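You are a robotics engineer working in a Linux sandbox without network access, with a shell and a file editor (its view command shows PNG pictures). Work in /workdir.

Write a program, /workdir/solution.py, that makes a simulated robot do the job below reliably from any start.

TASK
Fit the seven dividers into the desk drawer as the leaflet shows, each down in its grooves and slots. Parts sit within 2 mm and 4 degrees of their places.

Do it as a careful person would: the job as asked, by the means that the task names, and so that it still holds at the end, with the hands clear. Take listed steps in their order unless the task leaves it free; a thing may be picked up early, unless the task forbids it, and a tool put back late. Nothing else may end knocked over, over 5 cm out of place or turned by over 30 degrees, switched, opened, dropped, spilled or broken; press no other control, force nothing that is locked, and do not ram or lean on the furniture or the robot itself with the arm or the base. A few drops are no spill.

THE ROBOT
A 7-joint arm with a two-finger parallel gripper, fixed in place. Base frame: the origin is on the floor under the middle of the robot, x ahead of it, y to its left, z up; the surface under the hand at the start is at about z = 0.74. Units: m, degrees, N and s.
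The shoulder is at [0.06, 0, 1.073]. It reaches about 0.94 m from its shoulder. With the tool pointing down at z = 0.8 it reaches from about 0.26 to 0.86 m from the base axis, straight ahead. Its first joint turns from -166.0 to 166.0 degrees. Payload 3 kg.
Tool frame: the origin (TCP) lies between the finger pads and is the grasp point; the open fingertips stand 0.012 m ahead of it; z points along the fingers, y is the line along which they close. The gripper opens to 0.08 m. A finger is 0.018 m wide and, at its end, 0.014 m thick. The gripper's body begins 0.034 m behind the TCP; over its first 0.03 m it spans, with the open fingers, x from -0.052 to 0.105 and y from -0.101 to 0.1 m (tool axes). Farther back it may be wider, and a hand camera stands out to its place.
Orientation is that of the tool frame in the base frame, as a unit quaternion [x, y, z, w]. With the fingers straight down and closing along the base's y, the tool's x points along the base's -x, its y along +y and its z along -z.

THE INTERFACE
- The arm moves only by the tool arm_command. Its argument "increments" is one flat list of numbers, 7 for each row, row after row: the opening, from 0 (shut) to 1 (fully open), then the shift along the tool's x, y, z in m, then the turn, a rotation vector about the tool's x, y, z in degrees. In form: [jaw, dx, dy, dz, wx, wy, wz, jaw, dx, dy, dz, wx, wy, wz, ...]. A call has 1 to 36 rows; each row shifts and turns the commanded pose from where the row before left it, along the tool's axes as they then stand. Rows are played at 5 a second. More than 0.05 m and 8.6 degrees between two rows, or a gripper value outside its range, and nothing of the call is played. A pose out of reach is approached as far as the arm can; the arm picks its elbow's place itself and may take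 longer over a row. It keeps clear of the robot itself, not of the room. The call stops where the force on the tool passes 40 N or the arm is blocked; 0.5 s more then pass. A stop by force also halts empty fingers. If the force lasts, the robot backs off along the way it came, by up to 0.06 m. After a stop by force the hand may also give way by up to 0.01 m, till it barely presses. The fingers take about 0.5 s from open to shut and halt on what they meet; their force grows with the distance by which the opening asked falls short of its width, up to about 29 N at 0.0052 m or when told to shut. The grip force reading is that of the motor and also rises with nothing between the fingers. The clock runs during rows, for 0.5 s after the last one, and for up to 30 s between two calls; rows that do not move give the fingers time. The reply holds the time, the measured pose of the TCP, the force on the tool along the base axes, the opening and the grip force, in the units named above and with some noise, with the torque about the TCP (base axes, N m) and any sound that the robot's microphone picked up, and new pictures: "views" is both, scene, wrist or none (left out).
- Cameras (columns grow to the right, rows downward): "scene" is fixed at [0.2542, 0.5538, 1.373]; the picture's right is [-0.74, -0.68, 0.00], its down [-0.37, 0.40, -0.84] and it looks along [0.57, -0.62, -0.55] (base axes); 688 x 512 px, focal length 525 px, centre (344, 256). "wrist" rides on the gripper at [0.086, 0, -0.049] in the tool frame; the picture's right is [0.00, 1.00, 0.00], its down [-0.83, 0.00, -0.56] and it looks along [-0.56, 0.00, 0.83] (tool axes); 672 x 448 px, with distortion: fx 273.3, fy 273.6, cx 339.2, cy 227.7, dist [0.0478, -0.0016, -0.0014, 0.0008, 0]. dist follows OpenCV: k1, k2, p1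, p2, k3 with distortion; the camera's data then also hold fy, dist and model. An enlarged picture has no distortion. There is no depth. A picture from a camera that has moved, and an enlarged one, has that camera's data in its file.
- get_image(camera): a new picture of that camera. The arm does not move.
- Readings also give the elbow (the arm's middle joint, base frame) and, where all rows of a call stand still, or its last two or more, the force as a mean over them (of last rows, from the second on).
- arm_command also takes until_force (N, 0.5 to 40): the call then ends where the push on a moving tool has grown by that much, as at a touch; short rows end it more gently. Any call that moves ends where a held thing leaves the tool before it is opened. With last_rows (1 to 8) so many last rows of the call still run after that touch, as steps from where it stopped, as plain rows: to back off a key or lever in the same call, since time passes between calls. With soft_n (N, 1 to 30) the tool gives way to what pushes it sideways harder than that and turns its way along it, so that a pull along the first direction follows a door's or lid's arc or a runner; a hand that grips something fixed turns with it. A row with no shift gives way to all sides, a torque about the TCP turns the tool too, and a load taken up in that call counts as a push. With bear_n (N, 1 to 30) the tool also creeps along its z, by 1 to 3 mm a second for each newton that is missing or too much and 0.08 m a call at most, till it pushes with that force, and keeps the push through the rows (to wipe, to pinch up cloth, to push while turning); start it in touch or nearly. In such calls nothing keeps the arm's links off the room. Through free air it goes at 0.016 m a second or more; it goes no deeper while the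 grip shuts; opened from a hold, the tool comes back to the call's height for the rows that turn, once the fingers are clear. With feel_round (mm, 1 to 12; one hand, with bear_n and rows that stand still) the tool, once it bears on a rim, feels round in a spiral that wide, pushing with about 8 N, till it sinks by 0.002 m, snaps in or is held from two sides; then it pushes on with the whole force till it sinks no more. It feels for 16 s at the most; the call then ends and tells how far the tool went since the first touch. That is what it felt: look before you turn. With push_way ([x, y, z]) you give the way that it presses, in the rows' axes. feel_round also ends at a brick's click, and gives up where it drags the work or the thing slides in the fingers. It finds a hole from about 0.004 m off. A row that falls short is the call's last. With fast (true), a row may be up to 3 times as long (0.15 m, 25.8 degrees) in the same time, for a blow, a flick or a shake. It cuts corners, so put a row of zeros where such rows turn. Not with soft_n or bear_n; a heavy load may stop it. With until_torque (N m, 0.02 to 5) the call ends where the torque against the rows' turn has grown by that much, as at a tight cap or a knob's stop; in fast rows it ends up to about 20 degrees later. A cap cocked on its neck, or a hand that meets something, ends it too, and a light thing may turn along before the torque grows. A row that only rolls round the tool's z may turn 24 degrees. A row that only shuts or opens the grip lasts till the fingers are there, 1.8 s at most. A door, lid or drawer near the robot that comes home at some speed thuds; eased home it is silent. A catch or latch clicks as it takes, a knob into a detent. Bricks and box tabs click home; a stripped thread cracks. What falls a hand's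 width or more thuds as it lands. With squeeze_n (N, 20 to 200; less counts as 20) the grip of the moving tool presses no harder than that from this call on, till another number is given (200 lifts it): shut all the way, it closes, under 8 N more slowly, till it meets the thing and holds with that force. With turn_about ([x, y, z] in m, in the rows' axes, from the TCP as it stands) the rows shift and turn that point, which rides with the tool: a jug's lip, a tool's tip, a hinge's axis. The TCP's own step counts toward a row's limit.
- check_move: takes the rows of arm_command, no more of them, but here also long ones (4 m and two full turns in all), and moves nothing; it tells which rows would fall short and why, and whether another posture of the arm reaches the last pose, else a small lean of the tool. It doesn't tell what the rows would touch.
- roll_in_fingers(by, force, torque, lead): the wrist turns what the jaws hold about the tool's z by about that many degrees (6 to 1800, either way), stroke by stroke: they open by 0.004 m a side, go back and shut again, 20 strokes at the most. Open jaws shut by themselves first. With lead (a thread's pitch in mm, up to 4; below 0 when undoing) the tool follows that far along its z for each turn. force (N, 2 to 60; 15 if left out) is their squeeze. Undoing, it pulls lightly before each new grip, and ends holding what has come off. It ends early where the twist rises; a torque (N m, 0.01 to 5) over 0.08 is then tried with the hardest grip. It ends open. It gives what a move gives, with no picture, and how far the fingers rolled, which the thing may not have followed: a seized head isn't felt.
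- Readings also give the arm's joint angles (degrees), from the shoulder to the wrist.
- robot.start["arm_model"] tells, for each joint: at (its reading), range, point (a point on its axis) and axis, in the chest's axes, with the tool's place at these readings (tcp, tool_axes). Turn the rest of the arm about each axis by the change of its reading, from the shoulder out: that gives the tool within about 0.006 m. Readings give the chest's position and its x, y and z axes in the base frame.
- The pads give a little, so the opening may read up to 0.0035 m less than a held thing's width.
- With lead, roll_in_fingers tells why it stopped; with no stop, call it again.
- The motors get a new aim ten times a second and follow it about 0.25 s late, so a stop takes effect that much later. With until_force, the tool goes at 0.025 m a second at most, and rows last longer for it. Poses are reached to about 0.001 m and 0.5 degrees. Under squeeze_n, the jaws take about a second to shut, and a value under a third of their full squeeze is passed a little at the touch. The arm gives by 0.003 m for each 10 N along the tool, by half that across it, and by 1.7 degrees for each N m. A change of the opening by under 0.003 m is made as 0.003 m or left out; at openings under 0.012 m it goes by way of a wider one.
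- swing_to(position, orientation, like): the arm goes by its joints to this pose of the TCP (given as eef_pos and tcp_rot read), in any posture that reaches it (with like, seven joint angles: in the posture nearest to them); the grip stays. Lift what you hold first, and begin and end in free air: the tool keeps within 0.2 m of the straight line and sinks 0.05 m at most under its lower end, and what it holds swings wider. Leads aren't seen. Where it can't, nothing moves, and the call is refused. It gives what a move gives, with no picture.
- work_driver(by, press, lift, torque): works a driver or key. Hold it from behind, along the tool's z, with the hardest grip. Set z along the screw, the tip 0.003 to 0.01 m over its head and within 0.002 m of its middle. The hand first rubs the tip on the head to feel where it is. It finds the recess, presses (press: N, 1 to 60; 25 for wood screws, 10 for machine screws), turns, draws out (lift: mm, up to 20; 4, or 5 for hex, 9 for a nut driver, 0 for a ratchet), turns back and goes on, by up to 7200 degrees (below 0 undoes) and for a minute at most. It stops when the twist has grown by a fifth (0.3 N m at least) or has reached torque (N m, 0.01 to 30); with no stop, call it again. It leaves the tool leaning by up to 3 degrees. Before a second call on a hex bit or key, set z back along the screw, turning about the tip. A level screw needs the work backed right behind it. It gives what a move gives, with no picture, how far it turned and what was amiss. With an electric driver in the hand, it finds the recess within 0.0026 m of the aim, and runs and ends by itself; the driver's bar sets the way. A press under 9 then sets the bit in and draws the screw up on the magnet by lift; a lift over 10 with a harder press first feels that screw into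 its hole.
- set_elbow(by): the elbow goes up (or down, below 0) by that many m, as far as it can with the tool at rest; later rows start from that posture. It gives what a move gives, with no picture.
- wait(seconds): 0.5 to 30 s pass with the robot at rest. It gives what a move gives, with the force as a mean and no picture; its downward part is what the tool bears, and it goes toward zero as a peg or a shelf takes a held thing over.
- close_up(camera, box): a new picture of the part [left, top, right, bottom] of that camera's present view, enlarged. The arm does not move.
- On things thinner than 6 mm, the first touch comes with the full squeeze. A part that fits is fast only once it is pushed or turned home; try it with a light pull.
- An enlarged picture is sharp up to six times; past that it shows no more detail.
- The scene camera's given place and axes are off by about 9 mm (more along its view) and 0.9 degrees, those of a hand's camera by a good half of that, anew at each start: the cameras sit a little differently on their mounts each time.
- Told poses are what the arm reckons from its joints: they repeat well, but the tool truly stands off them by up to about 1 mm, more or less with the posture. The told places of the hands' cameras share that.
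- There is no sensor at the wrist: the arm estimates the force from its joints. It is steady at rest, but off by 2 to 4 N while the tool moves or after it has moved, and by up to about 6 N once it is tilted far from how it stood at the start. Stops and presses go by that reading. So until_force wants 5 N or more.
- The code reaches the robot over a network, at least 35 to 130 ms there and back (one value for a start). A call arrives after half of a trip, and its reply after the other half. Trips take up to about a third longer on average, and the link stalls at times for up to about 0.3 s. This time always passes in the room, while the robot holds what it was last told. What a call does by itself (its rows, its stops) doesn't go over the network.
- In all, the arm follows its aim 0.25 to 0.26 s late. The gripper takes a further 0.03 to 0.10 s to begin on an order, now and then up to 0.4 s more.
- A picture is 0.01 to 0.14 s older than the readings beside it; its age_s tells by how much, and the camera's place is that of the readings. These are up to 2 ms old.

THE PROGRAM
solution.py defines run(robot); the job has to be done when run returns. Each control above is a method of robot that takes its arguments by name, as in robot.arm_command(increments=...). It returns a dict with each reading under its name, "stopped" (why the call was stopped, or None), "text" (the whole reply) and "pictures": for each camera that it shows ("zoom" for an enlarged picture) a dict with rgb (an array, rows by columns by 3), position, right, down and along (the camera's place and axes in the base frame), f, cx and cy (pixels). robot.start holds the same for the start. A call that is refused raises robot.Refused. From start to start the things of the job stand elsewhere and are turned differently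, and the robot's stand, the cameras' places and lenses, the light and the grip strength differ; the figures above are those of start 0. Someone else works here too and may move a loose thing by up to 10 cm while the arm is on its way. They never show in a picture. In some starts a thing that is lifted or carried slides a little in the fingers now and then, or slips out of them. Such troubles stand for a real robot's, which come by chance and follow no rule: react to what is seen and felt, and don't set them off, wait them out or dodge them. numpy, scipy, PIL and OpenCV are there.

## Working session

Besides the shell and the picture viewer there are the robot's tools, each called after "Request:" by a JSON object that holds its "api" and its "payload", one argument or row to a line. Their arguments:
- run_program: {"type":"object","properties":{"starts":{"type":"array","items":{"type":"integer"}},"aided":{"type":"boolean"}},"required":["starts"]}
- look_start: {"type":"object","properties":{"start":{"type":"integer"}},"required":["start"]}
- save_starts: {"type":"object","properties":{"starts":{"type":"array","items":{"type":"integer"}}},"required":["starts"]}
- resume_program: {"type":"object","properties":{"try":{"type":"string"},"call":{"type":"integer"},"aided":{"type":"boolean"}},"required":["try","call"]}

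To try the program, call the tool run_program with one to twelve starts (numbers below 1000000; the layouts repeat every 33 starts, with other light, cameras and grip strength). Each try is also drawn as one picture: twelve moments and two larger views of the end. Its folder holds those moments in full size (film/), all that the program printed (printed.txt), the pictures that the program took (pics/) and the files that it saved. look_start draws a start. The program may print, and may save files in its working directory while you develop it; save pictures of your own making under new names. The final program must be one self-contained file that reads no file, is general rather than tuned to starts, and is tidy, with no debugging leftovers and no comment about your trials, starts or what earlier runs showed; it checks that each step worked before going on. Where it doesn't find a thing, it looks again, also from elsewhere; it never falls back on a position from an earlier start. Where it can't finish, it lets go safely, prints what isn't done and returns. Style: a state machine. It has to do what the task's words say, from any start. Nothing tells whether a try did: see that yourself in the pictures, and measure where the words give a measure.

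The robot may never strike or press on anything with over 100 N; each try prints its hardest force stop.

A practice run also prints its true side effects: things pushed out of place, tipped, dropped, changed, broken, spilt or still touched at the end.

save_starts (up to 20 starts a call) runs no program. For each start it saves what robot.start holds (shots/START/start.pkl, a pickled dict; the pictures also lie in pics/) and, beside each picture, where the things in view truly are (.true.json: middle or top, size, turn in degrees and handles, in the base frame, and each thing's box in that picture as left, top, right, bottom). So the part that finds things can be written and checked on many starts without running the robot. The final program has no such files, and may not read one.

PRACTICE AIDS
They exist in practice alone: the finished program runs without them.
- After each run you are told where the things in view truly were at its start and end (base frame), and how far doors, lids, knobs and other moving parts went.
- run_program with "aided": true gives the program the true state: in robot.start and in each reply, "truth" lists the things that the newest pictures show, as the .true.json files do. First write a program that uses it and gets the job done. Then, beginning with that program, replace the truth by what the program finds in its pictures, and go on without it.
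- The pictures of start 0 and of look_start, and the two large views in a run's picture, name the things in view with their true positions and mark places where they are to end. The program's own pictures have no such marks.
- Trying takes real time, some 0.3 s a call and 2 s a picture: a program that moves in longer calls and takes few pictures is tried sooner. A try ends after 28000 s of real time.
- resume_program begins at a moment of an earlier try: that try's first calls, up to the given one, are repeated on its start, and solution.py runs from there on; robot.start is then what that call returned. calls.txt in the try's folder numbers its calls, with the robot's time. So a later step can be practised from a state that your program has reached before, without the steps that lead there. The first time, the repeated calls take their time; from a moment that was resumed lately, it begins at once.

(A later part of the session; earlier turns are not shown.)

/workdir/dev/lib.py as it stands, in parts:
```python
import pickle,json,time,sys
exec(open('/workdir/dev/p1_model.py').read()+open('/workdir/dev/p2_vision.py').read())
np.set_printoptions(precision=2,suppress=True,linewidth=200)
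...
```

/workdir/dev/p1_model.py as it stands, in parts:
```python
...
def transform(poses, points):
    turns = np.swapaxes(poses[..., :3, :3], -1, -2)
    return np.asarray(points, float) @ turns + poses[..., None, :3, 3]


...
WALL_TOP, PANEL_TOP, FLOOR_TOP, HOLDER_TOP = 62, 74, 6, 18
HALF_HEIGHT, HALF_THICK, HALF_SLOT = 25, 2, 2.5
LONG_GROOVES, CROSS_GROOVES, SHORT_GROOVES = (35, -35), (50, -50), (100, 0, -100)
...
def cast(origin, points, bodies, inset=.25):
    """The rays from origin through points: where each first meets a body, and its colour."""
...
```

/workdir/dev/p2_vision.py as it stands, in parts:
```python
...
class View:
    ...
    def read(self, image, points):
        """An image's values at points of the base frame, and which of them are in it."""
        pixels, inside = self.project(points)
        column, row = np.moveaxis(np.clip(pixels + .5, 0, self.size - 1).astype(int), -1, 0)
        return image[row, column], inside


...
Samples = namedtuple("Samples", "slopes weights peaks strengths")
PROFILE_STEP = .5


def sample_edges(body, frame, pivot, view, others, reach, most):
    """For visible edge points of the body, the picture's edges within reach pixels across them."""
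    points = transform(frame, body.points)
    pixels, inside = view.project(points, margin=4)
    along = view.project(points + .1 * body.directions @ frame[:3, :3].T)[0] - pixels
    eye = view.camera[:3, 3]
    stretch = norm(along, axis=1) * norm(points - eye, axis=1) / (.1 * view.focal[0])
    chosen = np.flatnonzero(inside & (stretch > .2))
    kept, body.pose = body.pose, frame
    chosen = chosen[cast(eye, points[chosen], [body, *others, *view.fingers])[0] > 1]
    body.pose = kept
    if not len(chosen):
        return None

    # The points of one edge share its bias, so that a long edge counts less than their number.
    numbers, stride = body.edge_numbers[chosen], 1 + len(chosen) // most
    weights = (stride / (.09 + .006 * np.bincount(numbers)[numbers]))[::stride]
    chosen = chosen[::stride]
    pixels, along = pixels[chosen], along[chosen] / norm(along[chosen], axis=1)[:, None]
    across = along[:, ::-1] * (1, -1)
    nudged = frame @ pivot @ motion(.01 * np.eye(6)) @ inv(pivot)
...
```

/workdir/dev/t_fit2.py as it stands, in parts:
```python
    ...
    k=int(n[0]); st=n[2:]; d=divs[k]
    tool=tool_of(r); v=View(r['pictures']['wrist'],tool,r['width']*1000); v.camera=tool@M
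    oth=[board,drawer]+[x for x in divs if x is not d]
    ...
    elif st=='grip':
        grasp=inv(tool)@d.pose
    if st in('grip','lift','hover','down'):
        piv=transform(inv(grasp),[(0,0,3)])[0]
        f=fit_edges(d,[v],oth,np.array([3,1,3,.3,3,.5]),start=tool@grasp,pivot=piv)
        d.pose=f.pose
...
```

```bash
cd /workdir; sed -i "s/r\['width'\]\*1000/dict(above=24,after=16).get(st,4)/g" dev/t_fit2.py; python3 dev/t_fit2.py
```

```text
0_above 24 [ 0.61  1.09  0.37  0.94 -0.01  0.04] 0.92 2462 [0.06 0.03 0.12 0.07 0.06 0.01]
0_grip [  0.01   0.34 -16.47   0.51   0.03  -0.04] 0.81 838 [0.13 0.05 0.09 0.23 0.09 0.02]
0_lift [  0.08   1.04 -16.52   2.17  -0.06  -0.07] 0.85 1251 [0.16 0.01 0.1  0.05 0.09 0.01]
0_hover [  0.29   0.98 -16.62   2.04  -0.13  -0.03] 0.91 1219 [0.12 0.01 0.08 0.07 0.08 0.01]
      drawer [ 0.94  0.63  0.69  0.05 -0.07  0.  ] 0.84 2444 [0.03 0.02 0.03 0.01 0.02 0.01] rel [ 0.07  0.67 61.2   2.32 -0.1   0.18]
0_down [  0.19   1.03 -16.55   2.15  -0.05  -0.03] 0.83 1166 [0.13 0.01 0.08 0.08 0.09 0.01]
      drawer [0.9  0.35 0.24 0.1  0.06 0.15] 0.81 1094 [0.04 0.02 0.03 0.02 0.02 0.02] rel [-0.5   1.03  0.07  2.25 -0.03  0.02]
      drawer [ 0.98  0.4   0.67  0.02 -0.05  0.04] 0.88 2987 [0.02 0.03 0.04 0.02 0.03 0.01] rel [-0.54  1.05 -0.42  2.36 -0.1   0.13]
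0_after [-0.92 -0.37  0.53 -0.71  0.13  0.05] 0.92 2291 [0.17 0.03 0.28 0.07 0.13 0.02]
1_above 24 [0.51 1.03 0.43 0.92 0.02 0.01] 0.92 2440 [0.1  0.03 0.17 0.07 0.07 0.01]
1_grip [ -0.33   1.13 -15.81   2.29  -0.03  -0.04] 0.85 1242 [0.13 0.01 0.09 0.04 0.08 0.01]
1_lift [ -0.16   1.05 -15.96   2.22  -0.14  -0.07] 0.82 1212 [0.17 0.01 0.11 0.05 0.09 0.01]
1_hover [  0.04   1.   -16.03   2.19  -0.17  -0.06] 0.91 1354 [0.13 0.01 0.08 0.04 0.08 0.01]
      drawer [ 0.84  0.34  0.82  0.07 -0.11  0.05] 0.79 2223 [0.03 0.03 0.02 0.02 0.02 0.01] rel [ 0.12  0.8  61.67  2.26 -0.26  0.08]
1_down [ -0.11   1.06 -15.92   2.24  -0.03  -0.03] 0.89 1278 [0.13 0.01 0.08 0.05 0.08 0.01]
      drawer [0.28 0.64 0.08 0.24 0.09 0.01] 0.8 897 [0.06 0.03 0.1  0.03 0.06 0.03] rel [-0.35  0.78  0.36  2.11  0.07  0.18]
      drawer [ 1.07  0.6   0.33  0.06 -0.14  0.05] 0.88 2846 [0.02 0.03 0.03 0.02 0.03 0.01] rel [-0.39  1.45  0.26  2.35 -0.1   0.14]
1_after [-0.71  0.01  0.54  0.55  0.01  0.1 ] 0.94 2338 [0.15 0.03 0.25 0.07 0.13 0.01]
2_above 24 [ 0.49  0.38  0.05 -0.25  0.02  0.01] 0.93 800 [0.1  0.05 0.2  0.12 0.07 0.02]
2_grip [ 57.84   0.15 -14.96  -0.08   0.13   0.02] 0.79 438 [0.2  0.03 0.4  0.08 0.18 0.04]
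2_lift [ 58.25   0.03 -16.46  -0.01   0.56  -0.05] 0.82 465 [0.2  0.02 0.41 0.07 0.18 0.03]
2_hover [ 58.25  -0.01 -16.1   -0.05   0.41  -0.07] 0.83 460 [0.21 0.03 0.43 0.07 0.19 0.04]
      drawer [ 0.51  1.01  0.08 -0.03 -0.03  0.01] 0.73 1476 [0.04 0.07 0.04 0.02 0.02 0.02] rel [-0.48 -0.39 60.85 -0.07  0.6   0.18]
2_down [ 58.03   0.07 -14.4   -0.2   -0.2   -0.  ] 0.9 220 [3.   0.07 0.44 0.3  0.94 0.05]
      drawer [ 3.66 -0.51  0.53  0.22 -1.1   0.24] 0.79 346 [0.12 0.19 0.09 0.09 0.05 0.08] rel [-2.85  0.93 -0.14 -0.46  1.01 -0.02]
      drawer [0.57 0.83 0.22 0.01 0.   0.05] 0.72 2093 [0.04 0.05 0.04 0.03 0.02 0.02] rel [-0.53 -0.54  0.29 -0.25 -0.09  0.18]
2_after [ 0.    0.09  2.09  0.67 -0.58  0.15] 0.96 665 [2.   0.04 2.19 0.09 1.58 0.03]
3_above 24 [ 0.34  0.89  0.26  0.8  -0.03  0.14] 0.92 1266 [0.1  0.03 0.2  0.08 0.07 0.02]
3_grip [ 58.9    0.21 -14.8    0.05   0.2    0.04] 0.76 425 [0.21 0.03 0.42 0.08 0.19 0.04]
3_lift [ 59.22   0.11 -15.76   0.1    0.48  -0.02] 0.81 458 [0.2  0.02 0.4  0.07 0.19 0.03]
3_hover [ 59.12   0.02 -14.92   0.07   0.17  -0.07] 0.77 431 [0.22 0.03 0.46 0.07 0.21 0.04]
      drawer [0.37 0.92 0.29 0.   0.   0.04] 0.66 1303 [0.05 0.07 0.04 0.03 0.02 0.02] rel [-0.07 -1.17 61.67 -0.17  0.06 -0.23]
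3_down [ 58.74   0.52 -13.79   0.82  -0.09   0.01] 0.86 210 [3.   0.08 0.44 0.3  0.99 0.06]
      drawer [ 4.7   1.74  2.51  0.13 -2.02  0.21] 0.76 329 [0.14 0.19 0.15 0.09 0.07 0.08] rel [-3.44 -0.94 -1.71  0.81  2.03 -0.27]
      drawer [ 0.67  0.33  0.01  0.1  -0.03  0.09] 0.71 1979 [0.04 0.05 0.04 0.03 0.02 0.02] rel [-0.31  0.45  0.63  0.84  0.05 -0.13]
3_after [ 0.03  0.53  2.06  0.85 -1.15 -0.11] 0.98 677 [2.   0.04 2.21 0.09 1.57 0.04]
4_above 24 [ 0.6   0.    0.41 -0.88 -0.05 -0.02] 0.88 1190 [0.1  0.03 0.19 0.08 0.08 0.03]
4_grip [ 27.95  -0.08 -14.98  -0.18  -0.03  -0.15] 0.74 408 [0.22 0.03 0.44 0.09 0.23 0.05]
4_lift [ 28.41   0.02 -16.09  -0.1    0.24  -0.07] 0.84 467 [0.21 0.02 0.42 0.08 0.17 0.04]
4_hover [ 28.44   0.07 -15.79  -0.14   0.09  -0.02] 0.87 481 [0.21 0.03 0.42 0.07 0.18 0.04]
      drawer [ 0.73  0.63  0.27 -0.01 -0.07  0.05] 0.79 1277 [0.06 0.05 0.06 0.02 0.03 0.02] rel [ 0.55 -0.55 61.22 -0.09  0.25  0.21]
4_down [ 27.92  -0.29 -14.72  -0.99  -0.44  -0.03] 0.95 234 [3.   0.07 0.43 0.3  0.93 0.05]
      drawer [ 1.51  1.23  0.33 -0.16 -0.38 -0.21] 0.72 450 [0.1  0.09 0.16 0.06 0.05 0.06] rel [-0.89 -1.69  0.98 -0.78  0.02  0.43]
      drawer [ 0.87  0.86  0.29  0.01 -0.08  0.04] 0.78 1772 [0.07 0.04 0.08 0.03 0.04 0.02] rel [ 0.02 -1.08  0.55 -0.95 -0.28  0.18]
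4_after [-1.63 -0.74  2.15 -0.87 -0.17  0.15] 0.97 842 [1.74 0.03 1.52 0.08 1.34 0.04]
5_above 24 [ 0.76 -0.06  0.44 -0.75 -0.05  0.04] 0.9 1202 [0.11 0.03 0.2  0.07 0.08 0.03]
5_grip [ 27.18  -0.05 -14.92  -0.14   0.15  -0.14] 0.77 427 [0.2  0.03 0.41 0.09 0.2  0.04]
5_lift [ 27.77   0.01 -15.98  -0.1    0.34  -0.09] 0.86 479 [0.2  0.02 0.41 0.08 0.17 0.04]
5_hover [ 27.57   0.04 -15.23  -0.16   0.08  -0.04] 0.86 475 [0.2  0.03 0.42 0.07 0.17 0.04]
      drawer [ 0.47  0.73  0.19 -0.02  0.02  0.05] 0.7 1486 [0.03 0.08 0.02 0.03 0.02 0.02] rel [-0.19 -0.73 61.37 -0.1   0.16  0.18]
5_down [ 27.67  -0.2  -14.44  -0.78  -0.57  -0.01] 0.96 234 [3.   0.07 0.43 0.3  0.95 0.05]
      drawer [ 2.84  0.71  0.2   0.26 -0.68  0.32] 0.75 335 [0.11 2.99 0.11 0.09 0.07 0.08] rel [-1.47 -0.34  1.12 -1.02  0.12 -0.06]
      drawer [0.81 0.57 0.32 0.03 0.02 0.08] 0.69 1913 [0.03 0.06 0.02 0.03 0.02 0.01] rel [ 0.18 -0.47  0.6  -0.78 -0.59  0.18]
5_after [-1.32 -0.65  2.2  -0.99  0.71  0.12] 0.98 813 [1.74 0.03 1.5  0.08 1.39 0.04]
6_above 24 [ 0.82 -0.09  0.45 -0.64 -0.06  0.02] 0.91 1220 [0.1  0.02 0.2  0.07 0.08 0.03]
6_grip [ 27.05  -0.05 -15.13  -0.13   0.68  -0.13] 0.76 422 [0.21 0.03 0.42 0.09 0.24 0.04]
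6_lift [ 27.98   0.03 -15.69  -0.07   0.36  -0.07] 0.89 493 [0.19 0.02 0.39 0.07 0.17 0.04]
6_hover [ 27.67  -0.03 -14.48  -0.17  -0.08  -0.09] 0.87 482 [0.19 0.03 0.4  0.07 0.17 0.04]
      drawer [ 0.97  0.69 -0.13  0.04 -0.08  0.11] 0.82 1223 [0.06 0.05 0.06 0.03 0.03 0.02] rel [-0.26  0.16 62.26 -0.19  0.05  0.06]
6_down [ 27.67  -0.14 -14.11  -0.64  -0.22  -0.01] 0.93 226 [3.   0.07 0.43 0.3  0.96 0.05]
      drawer [-0.19  0.99  1.09  0.25 -0.14  0.38] 0.46 293 [0.11 0.15 0.26 0.08 0.08 0.08] rel [-0.06 -0.53  0.45 -0.87 -0.09 -0.12]
      drawer [ 0.94  0.18 -0.15  0.05 -0.05  0.09] 0.75 1642 [0.06 0.04 0.08 0.03 0.04 0.02] rel [-0.73  0.02  1.29 -0.68 -0.18  0.17]
6_after [-1.62  0.34  1.79  0.71  0.08  0.16] 0.95 746 [1.75 0.03 1.53 0.08 1.36 0.04]
```

View /workdir/pics/fit_0_hover.png

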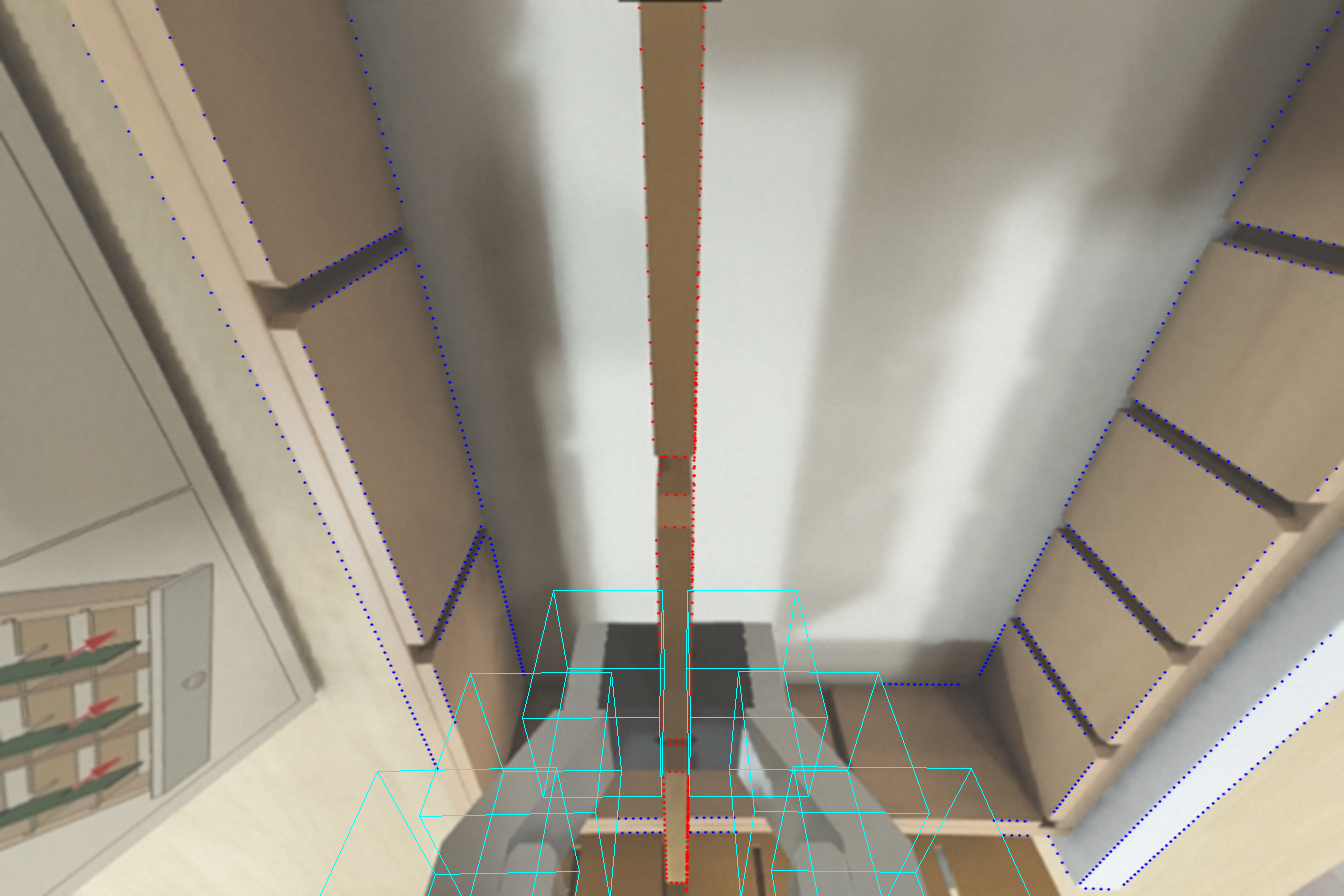

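View /workdir/pics/fit_2_hover.png

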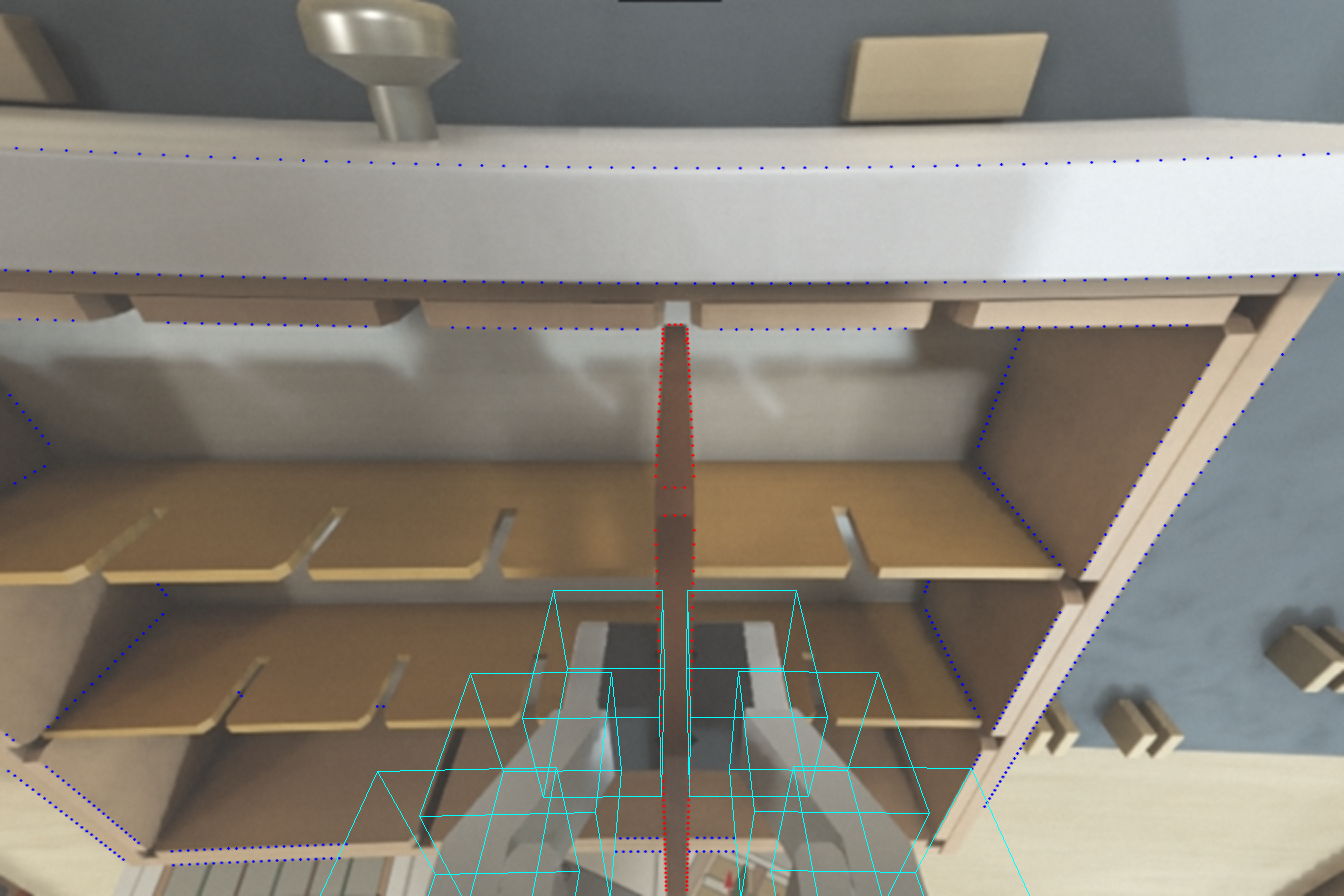

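```bash
cd /workdir; python3 - <<'EOF'
s=open('dev/p2_vision.py').read()
old='''    kept, body.pose = body.pose, frame
    chosen = chosen[cast(eye, points[chosen], [body, *others, *view.fingers])[0] > 1]
    body.pose = kept
'''
new='''    kept, body.pose = body.pose, frame
    for origin in transform(view.camera, EYE_RING):
        chosen = chosen[cast(origin, points[chosen], [body, *others, *view.fingers])[0] > 1]
    body.pose = kept
'''
assert old in s
s=s.replace(old,new)
s=s.replace('PROFILE_STEP = .5\n','PROFILE_STEP = .5\n# An edge counts if it shows from all round the lens, which leaves out those of grazing faces.\nEYE_RING = [(4, 2.5, 0), (-4, 2.5, 0), (0, -5, 0)]\n')
open('dev/p2_vision.py','w').write(s)
EOF
sed -i 's/np.array(\[3,1,3,.3,3,.5\])/np.array([.4,.4,.4,.15,3,.3])/; s/\[(0,0,3)\]/[(0,0,0)]/' dev/t_fit2.py; python3 dev/t_fit2.py | grep -v _down
```

```text
0_above 24 [ 0.62  0.57  0.37 -0.32 -0.01  0.02] 0.92 1786 [0.06 0.08 0.12 0.2  0.06 0.02]
0_grip [  0.06  -0.09 -16.5   -0.48   0.01  -0.04] 0.9 748 [0.12 0.03 0.08 0.14 0.08 0.02]
0_lift [  0.28  -0.09 -16.65  -0.44  -0.14  -0.07] 0.82 684 [0.15 0.03 0.09 0.14 0.08 0.02]
0_hover [  0.35  -0.12 -16.66  -0.44  -0.15  -0.05] 0.96 799 [0.11 0.03 0.07 0.14 0.08 0.02]
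      drawer [ 0.94  0.63  0.69  0.05 -0.08  0.  ] 0.84 2298 [0.03 0.02 0.03 0.01 0.03 0.01] rel [ 0.13 -0.45 61.14 -0.15 -0.13  0.17]
      drawer [0.92 0.35 0.23 0.1  0.07 0.15] 0.81 1010 [0.04 0.02 0.03 0.03 0.02 0.02] rel [-0.43 -0.1   0.03 -0.37 -0.07 -0.01]
      drawer [ 0.97  0.4   0.69  0.02 -0.09  0.04] 0.88 2804 [0.02 0.03 0.04 0.02 0.04 0.01] rel [-0.46 -0.13 -0.53 -0.22 -0.15  0.1 ]
0_after [-0.78 -0.1   0.28  0.01  0.05  0.09] 0.92 1693 [0.18 0.08 0.3  0.19 0.14 0.02]
1_above 24 [ 0.53  0.48  0.41 -0.35  0.01  0.01] 0.93 1779 [0.1  0.08 0.17 0.2  0.07 0.02]
1_grip [ -0.23  -0.04 -15.88  -0.39  -0.07  -0.03] 0.9 745 [0.12 0.03 0.08 0.13 0.08 0.02]
1_lift [  0.05  -0.05 -16.1   -0.33  -0.2   -0.07] 0.81 674 [0.16 0.03 0.1  0.14 0.08 0.02]
1_hover [  0.1   -0.09 -16.09  -0.31  -0.2   -0.07] 0.94 777 [0.12 0.03 0.08 0.14 0.08 0.02]
      drawer [ 0.82  0.36  0.8   0.07 -0.14  0.05] 0.79 2072 [0.03 0.03 0.02 0.02 0.03 0.01] rel [ 0.17 -0.35 61.64 -0.21 -0.29  0.08]
      drawer [0.28 0.64 0.07 0.24 0.1  0.01] 0.8 781 [0.06 0.03 0.1  0.04 0.07 0.03] rel [-0.37 -0.34  0.36 -0.44  0.07  0.17]
      drawer [ 1.07  0.61  0.33  0.07 -0.16  0.05] 0.89 2697 [0.02 0.03 0.03 0.02 0.04 0.01] rel [-0.41  0.31  0.25 -0.18 -0.1   0.13]
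1_after [-0.34 -0.14 -0.01  0.24 -0.2   0.11] 0.93 1690 [0.21 0.09 0.34 0.22 0.16 0.02]
2_above 24 [ 0.5   0.5   0.05 -0.05  0.01  0.05] 0.95 606 [0.1  0.07 0.2  0.16 0.07 0.03]
2_grip [ 57.88   0.17 -15.12  -0.05   0.18   0.03] 0.81 433 [0.14 0.02 0.27 0.07 0.13 0.04]
2_lift [ 58.03   0.04 -15.65  -0.02   0.33  -0.05] 0.83 443 [0.14 0.02 0.27 0.07 0.14 0.03]
2_hover [ 58.06   0.02 -15.4   -0.03   0.21  -0.06] 0.83 441 [0.14 0.03 0.28 0.07 0.13 0.04]
      drawer [ 0.51  1.02  0.07 -0.04 -0.03  0.01] 0.74 1380 [0.05 0.07 0.04 0.02 0.02 0.02] rel [-0.67 -0.39 61.55 -0.05  0.41  0.18]
      drawer [ 2.17 -0.72 -1.39  0.23 -0.07  0.27] 0.56 169 [0.41 0.23 0.5  0.1  0.27 0.09] rel [-1.89  1.23  1.42 -0.28  0.04 -0.04]
      drawer [ 0.56  0.84  0.22 -0.    0.01  0.05] 0.71 1841 [0.04 0.05 0.04 0.03 0.02 0.02] rel [-0.52 -0.47  0.02 -0.05 -0.04  0.17]
2_after [ 0.   -0.19  2.03  0.08 -0.55  0.14] 0.96 280 [2.   0.4  2.21 0.92 1.68 0.04]
3_above 24 [ 0.36  0.56  0.23  0.09 -0.04  0.04] 0.94 599 [0.1  0.07 0.2  0.16 0.07 0.03]
3_grip [ 58.8    0.15 -14.46  -0.04   0.11   0.02] 0.78 412 [0.14 0.02 0.27 0.08 0.14 0.04]
3_lift [ 58.97   0.07 -14.87   0.03   0.22  -0.04] 0.83 439 [0.14 0.02 0.27 0.07 0.14 0.03]
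3_hover [ 58.97  -0.03 -14.4    0.01   0.02  -0.09] 0.76 405 [0.15 0.03 0.28 0.07 0.14 0.04]
      drawer [0.37 0.85 0.26 0.03 0.02 0.05] 0.65 1173 [0.05 0.08 0.04 0.03 0.02 0.02] rel [-0.25 -1.11 62.24 -0.26 -0.1  -0.26]
      drawer [ 1.79  0.86 -1.24  0.14 -0.02  0.23] 0.71 145 [0.44 3.   0.54 0.11 0.29 0.09] rel [-1.57 -0.37  1.51  0.08  0.2  -0.27]
      drawer [ 0.63  0.38  0.03  0.07 -0.01  0.08] 0.7 1786 [0.04 0.06 0.04 0.04 0.02 0.02] rel [-0.3   0.06  0.18  0.15  0.18 -0.12]
3_after [ 0.    0.04  1.55 -0.02 -0.26 -0.16] 0.97 282 [2.   0.4  2.21 0.92 1.67 0.04]
4_above 24 [ 0.62  0.35  0.28 -0.1  -0.03  0.07] 0.82 511 [0.1  0.08 0.21 0.2  0.08 0.04]
4_grip [ 27.96  -0.03 -15.19  -0.11   0.08  -0.12] 0.76 404 [0.16 0.03 0.28 0.08 0.2  0.04]
4_lift [ 28.2    0.05 -15.47  -0.07   0.06  -0.05] 0.85 452 [0.14 0.02 0.27 0.07 0.13 0.04]
4_hover [ 28.27   0.11 -15.33  -0.1   -0.07   0.  ] 0.88 468 [0.14 0.03 0.27 0.07 0.13 0.04]
      drawer [ 0.76  0.65  0.25 -0.01 -0.08  0.05] 0.8 1131 [0.07 0.06 0.07 0.03 0.03 0.02] rel [ 0.39 -0.53 61.71 -0.05  0.1   0.23]
      drawer [ 2.04  2.52 -1.42  0.24  0.02  0.29] 0.62 292 [0.09 0.13 0.25 0.08 0.07 0.06] rel [-0.74 -2.13  1.59 -0.39 -0.37 -0.08]
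      drawer [ 0.84  0.84  0.33  0.02 -0.06  0.04] 0.77 1691 [0.07 0.04 0.08 0.03 0.04 0.02] rel [ 0.08 -0.72  0.25 -0.17 -0.29  0.17]
4_after [-1.23 -0.26  2.49  0.11  0.72  0.19] 0.96 330 [1.77 0.37 1.51 0.86 1.42 0.05]
5_above 24 [ 0.76  0.22  0.34 -0.05 -0.02  0.08] 0.86 538 [0.1  0.08 0.21 0.2  0.08 0.04]
5_grip [ 27.24  -0.01 -15.06  -0.06   0.18  -0.12] 0.79 423 [0.15 0.03 0.27 0.08 0.16 0.04]
5_lift [ 27.55   0.05 -15.33  -0.03   0.13  -0.06] 0.87 462 [0.14 0.02 0.27 0.07 0.13 0.04]
5_hover [ 27.51   0.1  -15.06  -0.08   0.03  -0.  ] 0.86 459 [0.14 0.03 0.27 0.07 0.13 0.04]
      drawer [ 0.46  0.77  0.19 -0.04  0.02  0.04] 0.69 1349 [0.04 0.11 0.02 0.04 0.02 0.02] rel [-0.24 -0.74 61.54 -0.01  0.1   0.22]
      drawer [ 1.88  0.77 -1.08  0.24 -0.01  0.31] 0.75 153 [0.43 3.   0.53 0.1  0.29 0.08] rel [-0.83 -0.11  1.93 -0.3  -0.63 -0.07]
      drawer [0.8  0.58 0.32 0.02 0.03 0.07] 0.69 1819 [0.03 0.07 0.02 0.04 0.02 0.02] rel [ 0.23 -0.18  0.51 -0.07 -0.67  0.17]
5_after [-1.14 -0.2   2.23  0.07  0.88  0.14] 0.97 333 [1.76 0.37 1.52 0.85 1.43 0.05]
6_above 24 [ 0.82  0.07  0.33 -0.24 -0.04  0.06] 0.84 526 [0.1  0.08 0.21 0.2  0.08 0.04]
6_grip [ 27.13  -0.05 -15.09  -0.13   0.6   -0.12] 0.78 415 [0.18 0.03 0.28 0.08 0.24 0.04]
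6_lift [ 27.75   0.03 -15.02  -0.09   0.15  -0.07] 0.9 476 [0.14 0.02 0.27 0.07 0.13 0.04]
6_hover [ 27.7   -0.02 -14.59  -0.16  -0.05  -0.09] 0.88 466 [0.14 0.03 0.27 0.07 0.12 0.04]
      drawer [ 0.96  0.7  -0.13  0.05 -0.07  0.12] 0.81 1114 [0.06 0.05 0.06 0.03 0.03 0.02] rel [-0.24  0.18 62.17 -0.19  0.08  0.06]
      drawer [-0.2   0.95  0.98  0.22 -0.11  0.35] 0.62 279 [0.12 0.16 0.28 0.08 0.09 0.08] rel [-0.01 -0.35  0.2  -0.45 -0.1  -0.09]
      drawer [ 0.94  0.19 -0.14  0.05 -0.05  0.09] 0.75 1568 [0.06 0.04 0.08 0.03 0.04 0.02] rel [-0.72  0.18  0.99 -0.28 -0.16  0.17]
6_after [-1.34  0.    2.16 -0.02  0.89  0.12] 0.95 326 [1.77 0.37 1.54 0.86 1.44 0.06]
```

```bash
cd /workdir; sed -i 's/HALF_HEIGHT, HALF_THICK, HALF_SLOT = 25, 2, 2.5/HALF_HEIGHT, HALF_THICK, HALF_SLOT = 25, 2.05, 2.5/' dev/p1_model.py; sed -i 's/np.array(\[.4,.4,.4,.15,3,.3\])/np.array([3,.4,3,.03,3,.3])/; s/        grasp=inv(tool)@d.pose/        grasp=step_between(tool@pose(pitch=180),d.pose); print(grasp); grasp=pose(pitch=180)@motion(grasp*[1,0,1,0,1,0])/' dev/t_fit2.py; python3 dev/t_fit2.py | grep -v drawer
```

```text
0_above 24 [ 0.63  0.58  0.35 -0.29 -0.02  0.02] 0.94 1818 [0.06 0.08 0.12 0.19 0.06 0.02]
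[  0.17   0.25 -16.63  -0.43   0.03  -0.02]
0_grip [  0.65   0.12 -16.86  -0.    -0.31  -0.04] 0.9 750 [0.12 0.02 0.09 0.03 0.08 0.02]
0_lift [  1.09   0.1  -17.12   0.    -0.5   -0.06] 0.8 668 [0.17 0.02 0.12 0.03 0.09 0.02]
0_hover [  1.1    0.07 -17.01  -0.    -0.63  -0.04] 0.92 770 [0.14 0.02 0.09 0.03 0.11 0.02]
0_down [  0.73   0.07 -16.86   0.    -0.35  -0.05] 0.88 739 [0.13 0.02 0.09 0.03 0.1  0.02]
0_after [-0.5  -0.08 -0.17  0.06 -0.13  0.09] 0.92 1694 [0.19 0.08 0.31 0.2  0.15 0.02]
1_above 24 [ 0.55  0.5   0.36 -0.33 -0.    0.02] 0.95 1810 [0.09 0.08 0.17 0.19 0.07 0.02]
[ -0.24   0.86 -16.13  -0.33  -0.01  -0.01]
1_grip [  0.42   0.12 -16.29  -0.    -0.41  -0.03] 0.89 742 [0.13 0.02 0.09 0.03 0.08 0.02]
1_lift [  1.     0.09 -16.62  -0.    -0.59  -0.07] 0.78 654 [0.18 0.02 0.11 0.03 0.09 0.02]
1_hover [  1.06   0.05 -16.47  -0.    -0.85  -0.06] 0.92 741 [0.15 0.02 0.09 0.03 0.13 0.02]
1_down [  0.46   0.07 -16.25   0.    -0.33  -0.05] 0.92 766 [0.13 0.02 0.08 0.03 0.09 0.02]
1_after [-0.52 -0.09  0.23  0.37 -0.11  0.1 ] 0.92 1698 [0.17 0.1  0.29 0.24 0.14 0.02]
2_above 24 [ 0.52  0.48  0.01 -0.11  0.    0.05] 0.94 603 [0.1  0.07 0.2  0.16 0.07 0.03]
[ 58.04   0.22 -14.91  -0.06  -0.11  -0.19]
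2_grip [ 58.3    0.18 -16.58  -0.     0.58   0.03] 0.81 434 [0.21 0.02 0.4  0.03 0.18 0.03]
2_lift [ 58.74   0.03 -18.15  -0.     1.03  -0.05] 0.81 436 [0.22 0.02 0.42 0.03 0.19 0.03]
2_hover [ 58.78   0.02 -17.97  -0.     0.93  -0.06] 0.82 439 [0.23 0.03 0.44 0.03 0.19 0.03]
2_down [ 58.06   0.16 -15.44  -0.    -0.16   0.  ] 0.91 219 [3.   0.02 0.45 0.03 1.03 0.05]
2_after [-0.   -0.21  0.48  0.09 -0.77  0.14] 0.96 281 [2.   0.4  2.2  0.92 1.67 0.04]
3_above 24 [ 0.37  0.56  0.21  0.07 -0.05  0.04] 0.93 595 [0.1  0.07 0.2  0.16 0.07 0.03]
[ 58.77  -0.4  -14.16   0.11  -0.14  -0.19]
3_grip [ 59.38   0.16 -16.47  -0.01   0.68   0.03] 0.77 409 [0.22 0.02 0.42 0.03 0.19 0.03]
3_lift [ 59.72   0.04 -17.45   0.     0.95  -0.05] 0.82 440 [0.21 0.02 0.4  0.03 0.19 0.03]
3_hover [ 59.73  -0.07 -17.02  -0.     0.77  -0.1 ] 0.76 404 [0.25 0.03 0.47 0.03 0.22 0.04]
3_down [ 58.73   0.16 -14.88  -0.     0.04   0.01] 0.89 212 [3.   0.02 0.45 0.03 1.05 0.05]
3_after [-0.    0.04  0.1  -0.02 -0.49 -0.16] 0.97 283 [2.   0.4  2.2  0.92 1.67 0.04]
4_above 24 [ 0.63  0.37  0.26 -0.07 -0.04  0.07] 0.81 510 [0.1  0.09 0.21 0.21 0.08 0.04]
[ 27.89   0.54 -15.25  -0.19  -0.18   0.12]
4_grip [ 28.39   0.02 -16.21  -0.     0.34  -0.09] 0.76 406 [0.22 0.03 0.44 0.03 0.22 0.04]
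4_lift [ 28.84   0.07 -17.38   0.     0.66  -0.04] 0.84 452 [0.21 0.02 0.41 0.03 0.17 0.03]
4_hover [ 29.01   0.15 -17.47  -0.     0.63   0.03] 0.88 471 [0.22 0.02 0.41 0.03 0.18 0.03]
4_down [ 27.97   0.13 -15.78  -0.    -0.46  -0.03] 0.95 230 [3.   0.02 0.44 0.03 1.   0.05]
4_after [-0.93 -0.28  1.61  0.06  0.06  0.18] 0.97 336 [1.75 0.36 1.5  0.85 1.42 0.05]
5_above 24 [ 0.77  0.24  0.33 -0.01 -0.03  0.08] 0.86 541 [0.1  0.08 0.21 0.19 0.08 0.04]
[ 27.59  -0.29 -14.86  -0.03  -0.14  -0.18]
5_grip [ 27.67   0.02 -16.34  -0.     0.57  -0.1 ] 0.79 425 [0.21 0.02 0.41 0.03 0.2  0.03]
5_lift [ 28.19   0.05 -17.2    0.     0.71  -0.06] 0.86 459 [0.21 0.02 0.41 0.03 0.18 0.03]
5_hover [ 28.13   0.11 -16.88  -0.01   0.61   0.01] 0.85 457 [0.22 0.02 0.43 0.03 0.18 0.03]
5_down [ 27.71   0.13 -15.47  -0.    -0.58  -0.01] 0.96 233 [3.   0.02 0.44 0.03 1.   0.05]
5_after [-0.75 -0.2   1.3   0.06  0.26  0.14] 0.98 337 [1.74 0.36 1.51 0.84 1.43 0.05]
6_above 24 [ 0.83  0.11  0.3  -0.19 -0.04  0.06] 0.84 527 [0.1  0.08 0.21 0.19 0.08 0.04]
[ 27.66   0.16 -14.65  -0.2   -0.07  -0.21]
6_grip [ 27.49   0.03 -16.4   -0.     1.07  -0.09] 0.78 416 [0.22 0.03 0.42 0.03 0.25 0.04]
6_lift [ 28.39   0.06 -16.9    0.     0.74  -0.05] 0.89 478 [0.2  0.02 0.39 0.03 0.17 0.03]
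6_hover [ 28.14   0.05 -15.84  -0.     0.35  -0.05] 0.87 466 [0.21 0.02 0.41 0.03 0.17 0.03]
6_down [ 27.71   0.14 -15.14  -0.    -0.25  -0.  ] 0.95 226 [3.   0.02 0.44 0.03 1.05 0.05]
6_after [-1.04 -0.01  1.29 -0.02  0.28  0.12] 0.96 331 [1.75 0.36 1.53 0.85 1.44 0.05]
```

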